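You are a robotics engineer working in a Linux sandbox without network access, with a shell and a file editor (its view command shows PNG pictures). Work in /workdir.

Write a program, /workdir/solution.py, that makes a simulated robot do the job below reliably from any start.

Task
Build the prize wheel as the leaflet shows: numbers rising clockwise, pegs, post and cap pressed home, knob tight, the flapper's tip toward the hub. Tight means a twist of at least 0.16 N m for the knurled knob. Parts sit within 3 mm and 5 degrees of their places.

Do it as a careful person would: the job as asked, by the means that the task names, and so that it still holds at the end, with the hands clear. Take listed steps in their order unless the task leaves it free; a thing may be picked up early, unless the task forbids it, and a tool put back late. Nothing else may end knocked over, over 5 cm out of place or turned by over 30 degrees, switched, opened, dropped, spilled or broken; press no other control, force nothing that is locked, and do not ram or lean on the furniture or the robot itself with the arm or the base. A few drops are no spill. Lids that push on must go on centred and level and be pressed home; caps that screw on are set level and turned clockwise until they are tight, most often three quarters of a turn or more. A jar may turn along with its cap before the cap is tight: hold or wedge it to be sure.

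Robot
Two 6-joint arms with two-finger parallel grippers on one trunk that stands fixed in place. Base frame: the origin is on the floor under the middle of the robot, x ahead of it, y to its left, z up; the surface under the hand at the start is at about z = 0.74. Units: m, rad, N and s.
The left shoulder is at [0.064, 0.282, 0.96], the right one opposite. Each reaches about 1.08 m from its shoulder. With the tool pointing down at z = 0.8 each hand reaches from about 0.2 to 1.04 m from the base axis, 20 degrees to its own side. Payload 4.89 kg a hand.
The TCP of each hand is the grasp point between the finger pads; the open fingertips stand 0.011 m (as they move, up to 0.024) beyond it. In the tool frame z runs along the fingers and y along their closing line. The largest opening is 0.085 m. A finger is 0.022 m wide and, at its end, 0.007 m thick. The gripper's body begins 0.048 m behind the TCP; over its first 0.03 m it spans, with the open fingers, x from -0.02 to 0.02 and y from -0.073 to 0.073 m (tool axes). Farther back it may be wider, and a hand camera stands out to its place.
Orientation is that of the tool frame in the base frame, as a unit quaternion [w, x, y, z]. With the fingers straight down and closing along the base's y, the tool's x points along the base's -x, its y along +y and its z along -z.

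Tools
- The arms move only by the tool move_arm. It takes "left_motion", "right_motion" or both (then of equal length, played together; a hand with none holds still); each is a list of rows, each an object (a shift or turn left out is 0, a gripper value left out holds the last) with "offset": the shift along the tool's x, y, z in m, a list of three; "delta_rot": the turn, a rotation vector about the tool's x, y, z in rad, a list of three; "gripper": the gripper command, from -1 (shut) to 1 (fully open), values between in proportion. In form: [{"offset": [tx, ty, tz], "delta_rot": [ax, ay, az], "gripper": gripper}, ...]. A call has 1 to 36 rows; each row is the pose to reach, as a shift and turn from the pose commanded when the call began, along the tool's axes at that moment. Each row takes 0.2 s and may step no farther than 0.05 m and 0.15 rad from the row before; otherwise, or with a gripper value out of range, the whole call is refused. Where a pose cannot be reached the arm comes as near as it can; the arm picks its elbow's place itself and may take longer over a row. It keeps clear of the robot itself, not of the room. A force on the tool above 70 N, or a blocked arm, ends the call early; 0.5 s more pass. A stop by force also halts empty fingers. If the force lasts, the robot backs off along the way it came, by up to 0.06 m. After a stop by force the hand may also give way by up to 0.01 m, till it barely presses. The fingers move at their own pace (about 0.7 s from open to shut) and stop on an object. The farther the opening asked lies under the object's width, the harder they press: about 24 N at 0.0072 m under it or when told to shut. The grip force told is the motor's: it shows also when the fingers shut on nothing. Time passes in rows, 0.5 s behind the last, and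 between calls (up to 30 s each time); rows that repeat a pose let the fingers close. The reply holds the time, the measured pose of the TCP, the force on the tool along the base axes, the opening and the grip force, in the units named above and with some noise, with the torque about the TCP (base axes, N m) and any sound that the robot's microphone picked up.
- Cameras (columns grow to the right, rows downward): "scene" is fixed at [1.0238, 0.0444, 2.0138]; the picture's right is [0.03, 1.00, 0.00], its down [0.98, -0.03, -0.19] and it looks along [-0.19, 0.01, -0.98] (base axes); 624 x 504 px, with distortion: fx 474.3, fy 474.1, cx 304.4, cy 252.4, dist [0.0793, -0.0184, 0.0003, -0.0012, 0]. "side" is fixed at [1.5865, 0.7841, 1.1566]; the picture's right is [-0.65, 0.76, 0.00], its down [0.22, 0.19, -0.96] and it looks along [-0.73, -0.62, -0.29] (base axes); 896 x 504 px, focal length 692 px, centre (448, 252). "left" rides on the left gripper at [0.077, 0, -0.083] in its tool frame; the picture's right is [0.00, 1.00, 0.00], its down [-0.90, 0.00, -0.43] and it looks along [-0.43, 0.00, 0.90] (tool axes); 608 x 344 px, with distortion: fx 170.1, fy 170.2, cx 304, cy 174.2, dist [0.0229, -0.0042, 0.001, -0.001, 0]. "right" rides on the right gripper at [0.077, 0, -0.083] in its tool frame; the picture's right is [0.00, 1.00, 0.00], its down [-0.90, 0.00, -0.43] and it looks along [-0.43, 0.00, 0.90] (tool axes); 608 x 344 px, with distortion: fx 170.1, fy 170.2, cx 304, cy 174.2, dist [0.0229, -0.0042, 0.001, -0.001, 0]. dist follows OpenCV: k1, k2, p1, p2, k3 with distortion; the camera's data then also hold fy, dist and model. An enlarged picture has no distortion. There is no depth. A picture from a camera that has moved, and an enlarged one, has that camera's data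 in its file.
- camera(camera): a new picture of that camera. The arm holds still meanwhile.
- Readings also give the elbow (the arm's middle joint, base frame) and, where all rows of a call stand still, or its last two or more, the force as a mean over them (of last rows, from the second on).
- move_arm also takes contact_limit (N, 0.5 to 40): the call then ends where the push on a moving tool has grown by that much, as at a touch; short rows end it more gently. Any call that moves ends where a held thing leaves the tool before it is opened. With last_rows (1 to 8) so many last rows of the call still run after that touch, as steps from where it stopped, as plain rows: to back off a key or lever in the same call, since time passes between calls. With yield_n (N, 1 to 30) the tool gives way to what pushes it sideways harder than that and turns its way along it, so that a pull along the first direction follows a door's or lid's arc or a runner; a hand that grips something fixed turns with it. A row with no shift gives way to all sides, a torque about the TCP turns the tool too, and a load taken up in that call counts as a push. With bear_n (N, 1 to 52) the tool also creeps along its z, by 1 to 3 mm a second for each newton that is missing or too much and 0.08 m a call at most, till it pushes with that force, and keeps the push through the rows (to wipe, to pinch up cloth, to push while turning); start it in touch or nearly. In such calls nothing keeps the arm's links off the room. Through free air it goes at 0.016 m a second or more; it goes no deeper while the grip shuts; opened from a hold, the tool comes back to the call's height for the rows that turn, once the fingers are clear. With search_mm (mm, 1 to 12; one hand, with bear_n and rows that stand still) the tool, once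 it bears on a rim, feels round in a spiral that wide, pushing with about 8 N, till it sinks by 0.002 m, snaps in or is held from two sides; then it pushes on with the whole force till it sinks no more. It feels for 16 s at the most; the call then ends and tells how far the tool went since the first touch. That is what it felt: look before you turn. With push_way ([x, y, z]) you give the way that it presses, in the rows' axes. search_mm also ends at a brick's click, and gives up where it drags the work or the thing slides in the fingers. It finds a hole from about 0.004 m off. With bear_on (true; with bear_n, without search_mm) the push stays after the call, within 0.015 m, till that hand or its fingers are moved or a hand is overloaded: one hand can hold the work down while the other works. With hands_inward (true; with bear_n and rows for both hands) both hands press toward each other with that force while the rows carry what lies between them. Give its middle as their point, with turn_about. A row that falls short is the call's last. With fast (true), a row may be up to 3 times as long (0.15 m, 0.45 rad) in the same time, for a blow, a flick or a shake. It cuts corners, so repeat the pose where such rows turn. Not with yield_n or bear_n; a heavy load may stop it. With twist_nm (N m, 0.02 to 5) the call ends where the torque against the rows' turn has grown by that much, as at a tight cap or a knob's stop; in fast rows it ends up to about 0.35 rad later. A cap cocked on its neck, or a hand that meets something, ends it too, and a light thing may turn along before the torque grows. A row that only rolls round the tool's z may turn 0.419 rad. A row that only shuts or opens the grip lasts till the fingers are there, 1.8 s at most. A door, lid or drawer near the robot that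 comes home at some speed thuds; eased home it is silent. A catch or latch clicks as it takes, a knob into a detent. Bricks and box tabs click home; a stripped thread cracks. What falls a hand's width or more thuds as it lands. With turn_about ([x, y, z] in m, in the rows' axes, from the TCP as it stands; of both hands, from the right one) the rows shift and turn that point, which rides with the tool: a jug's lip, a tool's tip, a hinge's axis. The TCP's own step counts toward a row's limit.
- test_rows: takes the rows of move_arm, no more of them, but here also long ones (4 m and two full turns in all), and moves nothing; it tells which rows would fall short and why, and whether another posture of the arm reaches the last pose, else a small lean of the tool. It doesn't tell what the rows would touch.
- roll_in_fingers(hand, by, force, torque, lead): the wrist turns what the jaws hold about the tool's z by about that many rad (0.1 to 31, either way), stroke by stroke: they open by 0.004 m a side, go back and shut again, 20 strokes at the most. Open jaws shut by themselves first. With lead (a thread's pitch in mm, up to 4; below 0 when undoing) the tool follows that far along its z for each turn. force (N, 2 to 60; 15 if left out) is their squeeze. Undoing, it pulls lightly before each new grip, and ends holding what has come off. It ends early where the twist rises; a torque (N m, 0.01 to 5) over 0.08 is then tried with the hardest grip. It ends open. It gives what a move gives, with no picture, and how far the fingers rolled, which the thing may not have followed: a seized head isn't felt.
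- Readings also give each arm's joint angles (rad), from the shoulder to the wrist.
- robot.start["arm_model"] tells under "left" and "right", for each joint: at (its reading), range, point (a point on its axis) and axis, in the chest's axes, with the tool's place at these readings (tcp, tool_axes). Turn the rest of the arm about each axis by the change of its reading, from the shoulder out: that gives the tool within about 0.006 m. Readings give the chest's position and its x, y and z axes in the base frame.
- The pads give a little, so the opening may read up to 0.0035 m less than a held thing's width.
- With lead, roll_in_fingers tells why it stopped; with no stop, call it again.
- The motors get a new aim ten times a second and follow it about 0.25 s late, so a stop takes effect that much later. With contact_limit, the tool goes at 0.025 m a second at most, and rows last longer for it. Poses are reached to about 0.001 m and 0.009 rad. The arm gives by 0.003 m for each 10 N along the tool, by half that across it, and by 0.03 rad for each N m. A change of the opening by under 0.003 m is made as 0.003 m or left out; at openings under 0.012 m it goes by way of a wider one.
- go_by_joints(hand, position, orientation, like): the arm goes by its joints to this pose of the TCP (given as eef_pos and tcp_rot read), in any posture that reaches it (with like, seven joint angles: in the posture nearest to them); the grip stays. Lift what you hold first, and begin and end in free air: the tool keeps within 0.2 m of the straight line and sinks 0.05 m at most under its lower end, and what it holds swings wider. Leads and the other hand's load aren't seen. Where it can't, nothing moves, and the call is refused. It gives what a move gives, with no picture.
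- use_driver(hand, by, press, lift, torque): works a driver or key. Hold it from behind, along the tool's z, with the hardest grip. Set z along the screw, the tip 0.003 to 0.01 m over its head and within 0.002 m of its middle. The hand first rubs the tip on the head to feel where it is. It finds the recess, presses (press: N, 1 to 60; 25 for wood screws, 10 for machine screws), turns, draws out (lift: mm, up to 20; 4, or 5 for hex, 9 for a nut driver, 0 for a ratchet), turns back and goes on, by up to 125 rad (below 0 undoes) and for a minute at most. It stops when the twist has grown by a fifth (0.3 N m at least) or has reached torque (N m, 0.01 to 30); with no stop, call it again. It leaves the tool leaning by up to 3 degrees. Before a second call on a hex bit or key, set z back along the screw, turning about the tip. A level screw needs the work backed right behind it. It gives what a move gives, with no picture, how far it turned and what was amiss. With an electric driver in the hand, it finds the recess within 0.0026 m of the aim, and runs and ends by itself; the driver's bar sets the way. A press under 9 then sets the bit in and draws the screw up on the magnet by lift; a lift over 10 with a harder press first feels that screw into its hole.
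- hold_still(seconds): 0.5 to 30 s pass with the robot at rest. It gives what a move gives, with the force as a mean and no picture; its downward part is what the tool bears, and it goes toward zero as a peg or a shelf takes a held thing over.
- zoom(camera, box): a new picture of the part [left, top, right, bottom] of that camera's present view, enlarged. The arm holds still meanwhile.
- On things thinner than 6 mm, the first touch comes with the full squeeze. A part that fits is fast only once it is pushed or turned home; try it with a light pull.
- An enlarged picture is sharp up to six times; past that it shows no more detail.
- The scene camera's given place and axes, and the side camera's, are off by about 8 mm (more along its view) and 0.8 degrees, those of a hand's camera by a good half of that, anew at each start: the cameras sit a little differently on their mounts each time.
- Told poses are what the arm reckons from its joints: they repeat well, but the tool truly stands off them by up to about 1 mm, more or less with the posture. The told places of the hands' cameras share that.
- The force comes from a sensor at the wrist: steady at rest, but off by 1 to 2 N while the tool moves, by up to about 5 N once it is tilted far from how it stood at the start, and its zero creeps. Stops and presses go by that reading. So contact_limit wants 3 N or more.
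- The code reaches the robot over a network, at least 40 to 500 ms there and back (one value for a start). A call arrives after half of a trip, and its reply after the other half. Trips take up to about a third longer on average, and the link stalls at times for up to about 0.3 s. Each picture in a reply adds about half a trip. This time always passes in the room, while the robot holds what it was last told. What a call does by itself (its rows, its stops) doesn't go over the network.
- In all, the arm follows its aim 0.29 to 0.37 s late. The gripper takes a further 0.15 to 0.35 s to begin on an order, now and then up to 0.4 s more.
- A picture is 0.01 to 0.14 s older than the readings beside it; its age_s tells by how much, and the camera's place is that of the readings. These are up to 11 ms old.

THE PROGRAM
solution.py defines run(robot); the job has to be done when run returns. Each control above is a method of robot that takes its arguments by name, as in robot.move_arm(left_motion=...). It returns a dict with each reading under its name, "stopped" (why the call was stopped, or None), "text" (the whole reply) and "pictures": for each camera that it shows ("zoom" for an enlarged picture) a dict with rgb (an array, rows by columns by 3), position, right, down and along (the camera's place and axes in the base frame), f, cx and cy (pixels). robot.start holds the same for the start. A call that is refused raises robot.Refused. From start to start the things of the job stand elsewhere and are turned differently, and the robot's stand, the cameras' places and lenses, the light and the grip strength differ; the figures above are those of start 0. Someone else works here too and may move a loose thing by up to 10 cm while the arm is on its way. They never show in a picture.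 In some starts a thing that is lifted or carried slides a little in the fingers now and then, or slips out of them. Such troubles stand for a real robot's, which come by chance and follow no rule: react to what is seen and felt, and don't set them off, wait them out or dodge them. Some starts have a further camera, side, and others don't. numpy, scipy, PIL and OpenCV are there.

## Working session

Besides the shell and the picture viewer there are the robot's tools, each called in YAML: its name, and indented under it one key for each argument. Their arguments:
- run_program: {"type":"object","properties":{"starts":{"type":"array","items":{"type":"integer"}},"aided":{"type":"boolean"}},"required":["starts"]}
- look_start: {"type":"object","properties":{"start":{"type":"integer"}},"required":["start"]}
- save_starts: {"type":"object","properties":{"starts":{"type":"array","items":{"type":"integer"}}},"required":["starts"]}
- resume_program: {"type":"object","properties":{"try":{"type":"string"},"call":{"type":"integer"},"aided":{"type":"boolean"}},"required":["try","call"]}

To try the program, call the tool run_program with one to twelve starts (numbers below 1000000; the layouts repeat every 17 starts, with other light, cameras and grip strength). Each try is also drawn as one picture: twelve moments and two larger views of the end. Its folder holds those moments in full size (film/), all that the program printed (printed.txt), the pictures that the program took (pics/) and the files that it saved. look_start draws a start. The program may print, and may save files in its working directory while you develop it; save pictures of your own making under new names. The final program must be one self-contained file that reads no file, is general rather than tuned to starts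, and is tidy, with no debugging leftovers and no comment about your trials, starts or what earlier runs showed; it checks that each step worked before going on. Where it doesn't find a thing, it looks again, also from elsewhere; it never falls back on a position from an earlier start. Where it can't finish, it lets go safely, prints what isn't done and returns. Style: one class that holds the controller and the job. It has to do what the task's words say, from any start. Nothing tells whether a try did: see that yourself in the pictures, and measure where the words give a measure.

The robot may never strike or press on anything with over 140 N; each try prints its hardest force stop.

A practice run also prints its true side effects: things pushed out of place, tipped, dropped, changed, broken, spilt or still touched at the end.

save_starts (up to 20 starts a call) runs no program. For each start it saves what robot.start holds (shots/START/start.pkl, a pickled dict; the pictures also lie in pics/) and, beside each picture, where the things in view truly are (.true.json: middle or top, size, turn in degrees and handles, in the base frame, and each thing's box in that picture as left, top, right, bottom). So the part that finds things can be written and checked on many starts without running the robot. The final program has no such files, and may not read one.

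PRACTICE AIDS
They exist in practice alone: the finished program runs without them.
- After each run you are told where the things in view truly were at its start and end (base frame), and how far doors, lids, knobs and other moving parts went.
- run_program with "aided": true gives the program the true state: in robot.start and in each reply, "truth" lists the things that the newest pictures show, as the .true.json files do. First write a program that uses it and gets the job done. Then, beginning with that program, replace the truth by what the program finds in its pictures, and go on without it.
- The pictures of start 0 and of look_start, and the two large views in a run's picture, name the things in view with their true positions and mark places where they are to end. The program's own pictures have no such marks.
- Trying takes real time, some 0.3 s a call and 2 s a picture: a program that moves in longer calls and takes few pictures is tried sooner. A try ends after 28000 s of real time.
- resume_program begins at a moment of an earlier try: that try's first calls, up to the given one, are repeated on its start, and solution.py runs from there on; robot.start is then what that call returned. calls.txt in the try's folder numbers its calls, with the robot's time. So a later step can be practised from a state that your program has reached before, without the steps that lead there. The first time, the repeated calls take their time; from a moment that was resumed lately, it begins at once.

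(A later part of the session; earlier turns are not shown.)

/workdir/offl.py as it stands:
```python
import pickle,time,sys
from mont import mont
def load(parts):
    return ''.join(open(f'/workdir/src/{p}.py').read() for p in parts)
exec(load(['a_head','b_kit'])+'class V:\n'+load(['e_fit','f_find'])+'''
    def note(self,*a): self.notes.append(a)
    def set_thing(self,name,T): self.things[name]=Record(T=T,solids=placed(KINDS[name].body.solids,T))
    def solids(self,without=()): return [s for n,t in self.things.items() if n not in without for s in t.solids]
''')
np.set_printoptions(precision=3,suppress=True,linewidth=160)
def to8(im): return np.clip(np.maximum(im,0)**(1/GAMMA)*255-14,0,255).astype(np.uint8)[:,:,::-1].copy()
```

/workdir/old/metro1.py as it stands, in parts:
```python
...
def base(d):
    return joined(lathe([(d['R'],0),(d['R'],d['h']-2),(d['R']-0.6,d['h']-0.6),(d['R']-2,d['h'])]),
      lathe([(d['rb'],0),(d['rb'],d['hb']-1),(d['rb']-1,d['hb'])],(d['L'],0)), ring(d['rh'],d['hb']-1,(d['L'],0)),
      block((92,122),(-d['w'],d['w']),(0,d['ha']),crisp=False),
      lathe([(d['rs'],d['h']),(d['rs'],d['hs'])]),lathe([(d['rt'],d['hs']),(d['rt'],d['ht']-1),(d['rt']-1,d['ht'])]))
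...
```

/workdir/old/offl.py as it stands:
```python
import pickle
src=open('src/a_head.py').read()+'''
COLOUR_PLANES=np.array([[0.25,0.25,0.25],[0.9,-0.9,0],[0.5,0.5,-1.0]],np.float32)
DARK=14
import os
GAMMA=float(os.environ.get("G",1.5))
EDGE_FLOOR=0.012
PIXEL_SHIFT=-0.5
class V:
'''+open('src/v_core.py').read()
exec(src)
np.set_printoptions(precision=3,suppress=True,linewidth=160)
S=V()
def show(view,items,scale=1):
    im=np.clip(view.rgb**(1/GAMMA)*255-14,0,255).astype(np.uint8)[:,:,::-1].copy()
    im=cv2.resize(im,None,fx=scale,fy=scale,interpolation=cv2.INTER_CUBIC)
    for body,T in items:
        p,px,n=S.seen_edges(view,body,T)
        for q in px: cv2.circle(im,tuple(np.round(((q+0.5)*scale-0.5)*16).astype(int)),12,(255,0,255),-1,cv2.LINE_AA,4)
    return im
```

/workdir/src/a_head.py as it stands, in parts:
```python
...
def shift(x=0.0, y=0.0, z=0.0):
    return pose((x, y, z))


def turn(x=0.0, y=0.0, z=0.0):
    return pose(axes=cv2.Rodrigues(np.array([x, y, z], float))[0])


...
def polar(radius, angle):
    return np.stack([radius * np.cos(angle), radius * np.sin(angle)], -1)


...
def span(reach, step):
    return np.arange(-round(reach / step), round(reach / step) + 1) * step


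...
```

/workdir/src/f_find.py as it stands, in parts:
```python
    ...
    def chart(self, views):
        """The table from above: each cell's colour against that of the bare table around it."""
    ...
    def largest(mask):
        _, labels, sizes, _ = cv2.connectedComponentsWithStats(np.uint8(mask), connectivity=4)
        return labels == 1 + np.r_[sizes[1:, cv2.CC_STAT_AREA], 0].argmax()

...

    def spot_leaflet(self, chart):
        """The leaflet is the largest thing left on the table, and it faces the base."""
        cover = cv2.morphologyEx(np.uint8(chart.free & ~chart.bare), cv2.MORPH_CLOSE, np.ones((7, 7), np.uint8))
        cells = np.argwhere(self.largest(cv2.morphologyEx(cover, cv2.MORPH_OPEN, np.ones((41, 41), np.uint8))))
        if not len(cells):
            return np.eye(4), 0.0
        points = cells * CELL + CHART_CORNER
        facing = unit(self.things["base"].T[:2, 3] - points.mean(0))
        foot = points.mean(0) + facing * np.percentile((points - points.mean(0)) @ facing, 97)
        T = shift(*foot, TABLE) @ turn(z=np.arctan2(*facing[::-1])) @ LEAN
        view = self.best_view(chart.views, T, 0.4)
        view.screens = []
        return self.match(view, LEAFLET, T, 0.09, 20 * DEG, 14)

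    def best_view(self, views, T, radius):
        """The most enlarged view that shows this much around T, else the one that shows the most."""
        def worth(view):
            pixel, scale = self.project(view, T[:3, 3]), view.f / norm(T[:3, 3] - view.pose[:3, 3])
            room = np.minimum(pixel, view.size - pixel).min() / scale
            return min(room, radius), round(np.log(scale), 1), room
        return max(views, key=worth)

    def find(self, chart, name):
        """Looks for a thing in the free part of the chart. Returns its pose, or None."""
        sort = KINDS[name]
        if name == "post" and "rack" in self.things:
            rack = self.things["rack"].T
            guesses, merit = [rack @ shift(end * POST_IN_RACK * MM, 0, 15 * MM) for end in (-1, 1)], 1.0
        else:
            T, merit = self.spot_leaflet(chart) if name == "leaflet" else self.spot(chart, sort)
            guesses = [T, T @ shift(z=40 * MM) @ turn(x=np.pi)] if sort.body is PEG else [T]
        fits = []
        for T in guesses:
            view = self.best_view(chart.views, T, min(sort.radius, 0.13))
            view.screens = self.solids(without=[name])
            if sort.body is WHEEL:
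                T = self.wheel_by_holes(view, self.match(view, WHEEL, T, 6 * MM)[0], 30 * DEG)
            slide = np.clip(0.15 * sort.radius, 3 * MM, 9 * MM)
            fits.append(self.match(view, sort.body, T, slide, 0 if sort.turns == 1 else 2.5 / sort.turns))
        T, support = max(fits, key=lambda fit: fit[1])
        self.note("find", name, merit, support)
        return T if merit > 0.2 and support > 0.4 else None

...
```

View /workdir/view/a.png

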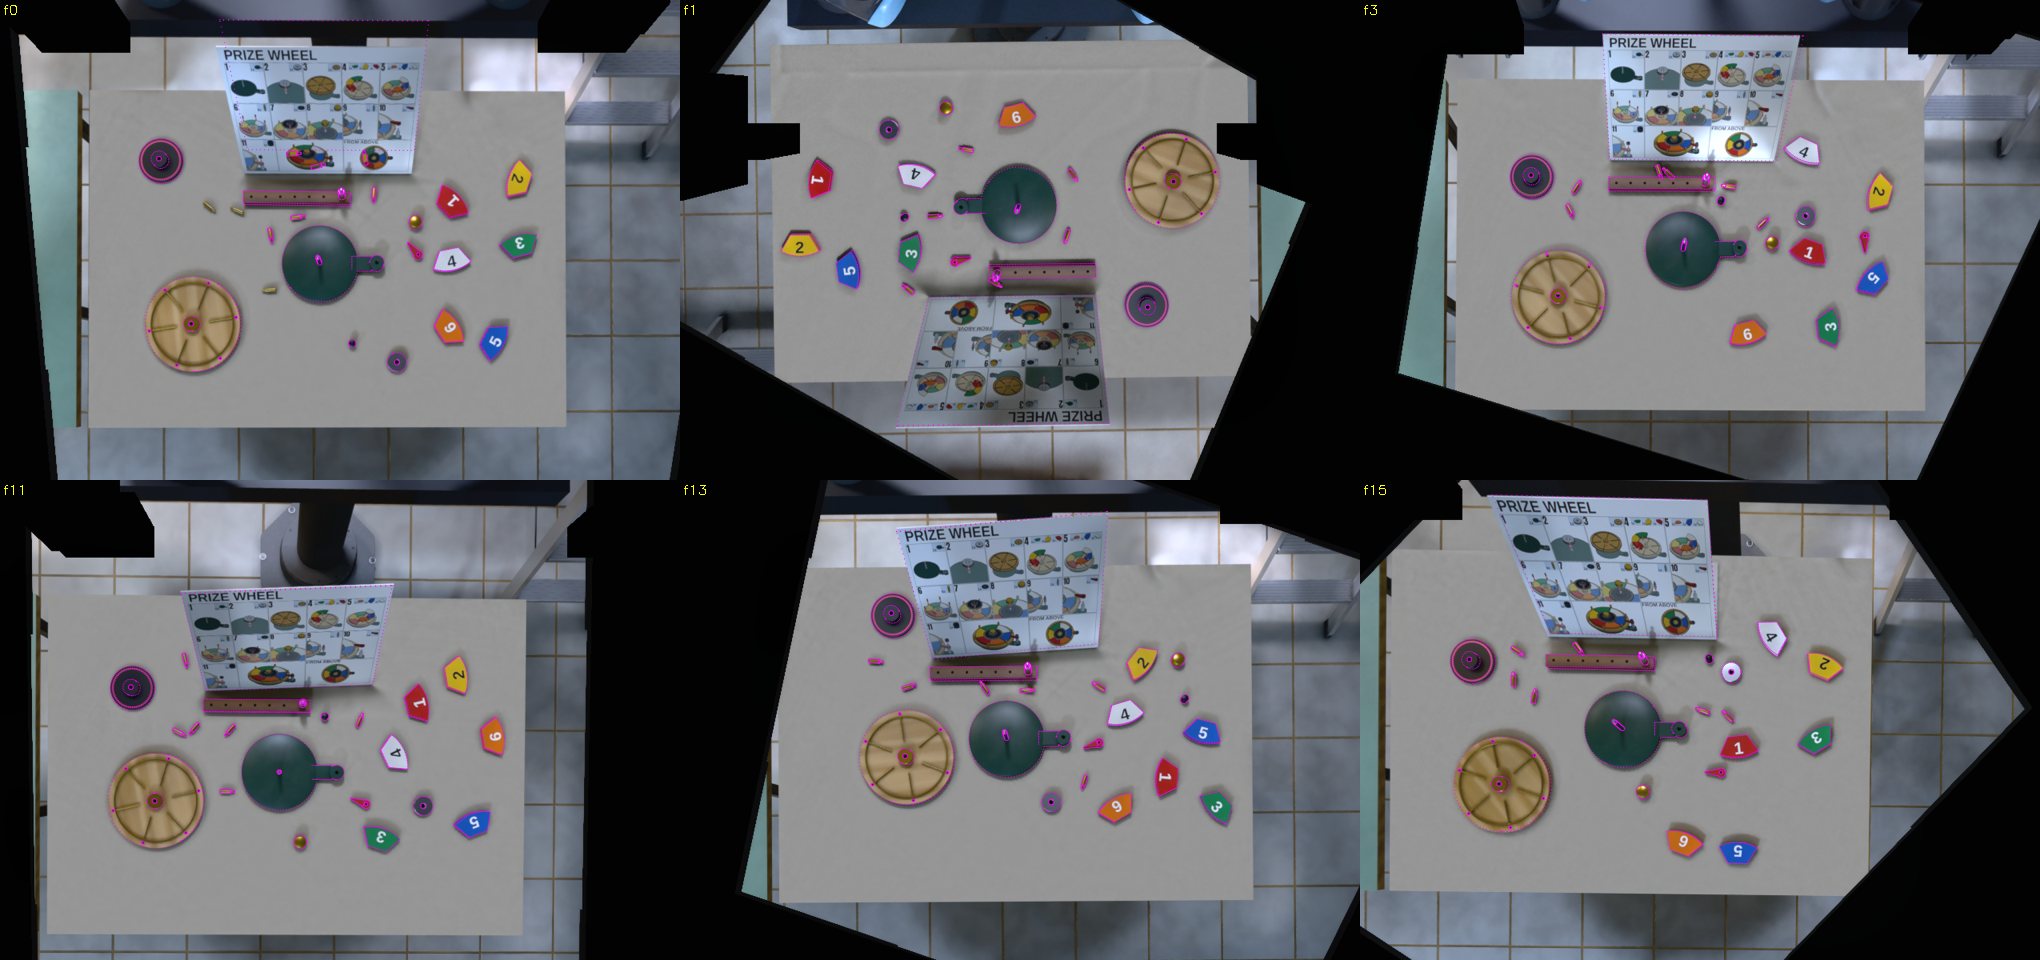

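```bash
cd /workdir; python3 - <<'E'
s=open('src/f_find.py').read()
a=s.index('    def spot_leaflet'); b=s.index('    def best_view')
s=s[:a]+'''    def spot_leaflet(self, chart):
        """The leaflet's foot is the straight edge that its bluish paper turns toward the base."""
        paper = np.uint8((chart.tones[..., 1:].sum(-1) < -0.06) & chart.free)
        for change, size in ((cv2.MORPH_OPEN, 2), (cv2.MORPH_CLOSE, 5)):
            paper = cv2.morphologyEx(paper, change, np.ones((size, size), np.uint8))
        outline = cv2.findContours(np.uint8(self.largest(paper)), cv2.RETR_EXTERNAL, cv2.CHAIN_APPROX_NONE)[0]
        points = np.vstack(outline or [np.zeros((1, 1, 2))])[:, 0, ::-1] * CELL + CHART_CORNER
        facing = np.arctan2(*(self.things["base"].T[:2, 3] - points.mean(0))[::-1])
        lines = []
        for angle in facing + span(40 * DEG, 0.5 * DEG):
            ahead = points @ polar(1, angle)
            lines += [(angle, points[np.abs(ahead - level) < 3 * MM]) for level in ahead.max() - np.arange(40) * CELL]
        angle, foot = max(lines, key=lambda line: len(line[1]))
        middle = np.percentile(foot, (2, 98), axis=0).mean(0)
        return shift(*middle, TABLE) @ turn(z=angle) @ LEAN, len(foot) * CELL / 0.42

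'''+s[b:]
s=s.replace("""            view = self.best_view(chart.views, T, min(sort.radius, 0.13))
""","""            view = self.best_view(chart.views, T, min(sort.radius, 0.22))
""")
open('src/f_find.py','w').write(s)
E
python3 t_find.py; python3 t_truth.py
```

```text
0 4.4s [] [ 0.24  -0.624  1.164  0.558] peg3 0.51/0.97 peg4 0.43/0.90 peg5 0.40/0.91 peg6 0.33/0.88
1 4.2s [] [ 0.21  -0.62   1.048  0.57 ] covr 0.52/0.94 capp 0.54/1.00 peg6 0.48/0.79
2 4.6s [] [ 0.216 -0.708  1.19   0.486] peg1 0.62/0.67 peg4 0.50/0.90 peg5 0.44/0.99 peg6 0.39/0.96
3 4.1s [] [ 0.302 -0.624  1.12   0.556] base 0.69/0.61 whel 0.65/0.51 rack 0.66/0.67 seg1 0.76/0.62 seg3 0.74/0.68 seg5 0.73/0.67 peg4 0.51/0.88 peg5 0.50/1.00 peg6 0.48/0.96
4 3.8s [] [ 0.344 -0.728  1.18   0.476] peg2 0.54/0.93 peg3 0.53/0.83 peg4 0.52/0.94 peg5 0.48/0.96 peg6 0.46/0.98
5 4.4s [] [ 0.328 -0.616  1.164  0.57 ] peg6 0.54/0.96
6 4.2s [] [ 0.362 -0.728  1.192  0.444] base 0.67/0.66 seg5 0.74/0.65 capp 0.50/1.00 peg6 0.54/0.86
7 4.8s [] [ 0.276 -0.648  1.192  0.532] covr 0.50/0.95 capp 0.50/0.96 peg5 0.38/0.93 peg6 0.36/0.87
8 3.6s [] [ 0.324 -0.688  1.154  0.488] whel 0.71/0.63 capp 0.53/1.00 peg5 0.52/0.94 peg6 0.48/0.78
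9 4.1s [] [ 0.296 -0.708  1.258  0.484] capp 0.44/1.00 peg6 0.41/0.92
10 3.8s [] [ 0.358 -0.604  1.186  0.566] whel 0.68/0.58 rack 0.70/0.67 peg3 0.55/0.96 peg4 0.52/0.66 peg5 0.49/0.95 peg6 0.48/0.94
11 4.2s [] [ 0.39  -0.742  1.232  0.458] peg1 0.53/1.00 peg2 0.53/0.94 peg3 0.53/0.94 peg4 0.52/0.87 peg5 0.35/0.99 peg6 0.33/0.92
12 3.7s [] [ 0.31  -0.67   1.16   0.526] peg4 0.53/0.93 peg5 0.51/0.98 peg6 0.47/0.96
13 4.4s [] [ 0.316 -0.6    1.15   0.576] peg5 0.54/0.88 peg6 0.48/0.84
14 3.6s [] [ 0.352 -0.664  1.19   0.52 ] peg6 0.54/0.97
15 4.8s [] [ 0.192 -0.778  1.132  0.424] whel 0.54/0.89 covr 0.42/0.96 beag 0.54/0.77 peg6 0.46/0.99
16 4.7s [] [ 0.318 -0.7    1.144  0.472] capp 0.40/0.96 peg5 0.53/0.91 peg6 0.52/0.91
0 base [ 0.739 -0.04 ] 90 rack [-57. 163.  -1.] post [ 55. 165.] leaf [ 21. 229. -90.] []
1 base [ 0.61 -0.01] -90 rack [-57. 164. 180.] post [ 55. 165.] leaf [ 20. 231. -90.] []
2 base [ 0.79  -0.139] 90 rack [-56. 165.  -0.] post [ 55. 165.] leaf [ 21. 230. -89.] []
3 base [ 0.692 -0.04 ] 92 rack [-50. 170.  -2.] post [ 60. 166.] leaf [ 32. 232. -92.] []
4 base [ 0.79  -0.141] 90 rack [-57. 165.   0.] post [ 55. 165.] leaf [ 27. 231. -88.] []
5 base [ 0.739 -0.039] 90 rack [-58. 165.  -0.] post [ 55. 165.] leaf [ 37. 224. -89.] []
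6 base [ 0.79  -0.138] 90 rack [-58. 165.  -0.] post [ 54. 165.] leaf [ 20. 229. -90.] ['peg 3 2.3mm 179deg']
7 base [ 0.79  -0.091] 90 rack [-56. 165.   0.] post [ 55. 165.] leaf [ 22. 228. -88.] []
8 base [ 0.74  -0.141] 90 rack [-55. 166.  -0.] post [ 57. 165.] leaf [ 23. 234. -90.] ['peg 6 0.8mm 172deg', 'peg 5 3.1mm -3deg']
9 base [ 0.84 -0.14] 90 rack [-56. 165.   0.] post [ 55. 165.] leaf [ 25. 233. -88.] ['peg 1 1.1mm 172deg', 'peg 4 1.9mm -91deg']
10 base [ 0.79  -0.041] 91 rack [-54. 167.  -0.] post [ 57. 165.] leaf [ 25. 232. -90.] ['segment 5 4.0mm -3deg', 'peg 4 1.3mm 4deg']
11 base [ 0.841 -0.138] 90 rack [-57. 165.  -0.] post [ 56. 169.] leaf [ 26. 215. -86.] []
12 base [ 0.74 -0.09] 90 rack [-58. 165.  -0.] post [ 55. 166.] leaf [ 29. 236. -88.] []
13 base [ 0.74 -0.04] 90 rack [-57. 165.   0.] post [ 55. 166.] leaf [ 24. 223. -85.] ['peg 6 0.7mm -172deg']
14 base [ 0.79 -0.09] 90 rack [-56. 165.  -0.] post [ 55. 165.] leaf [ 27. 231. -89.] []
15 base [ 0.74  -0.189] 90 rack [-56. 165.  -0.] post [ 55. 165.] leaf [ 25. 234. -89.] ['peg 5 2.0mm 6deg']
16 base [ 0.74  -0.141] 90 rack [-54. 167.  -0.] post [ 57. 166.] leaf [ 22. 234. -90.] []
```

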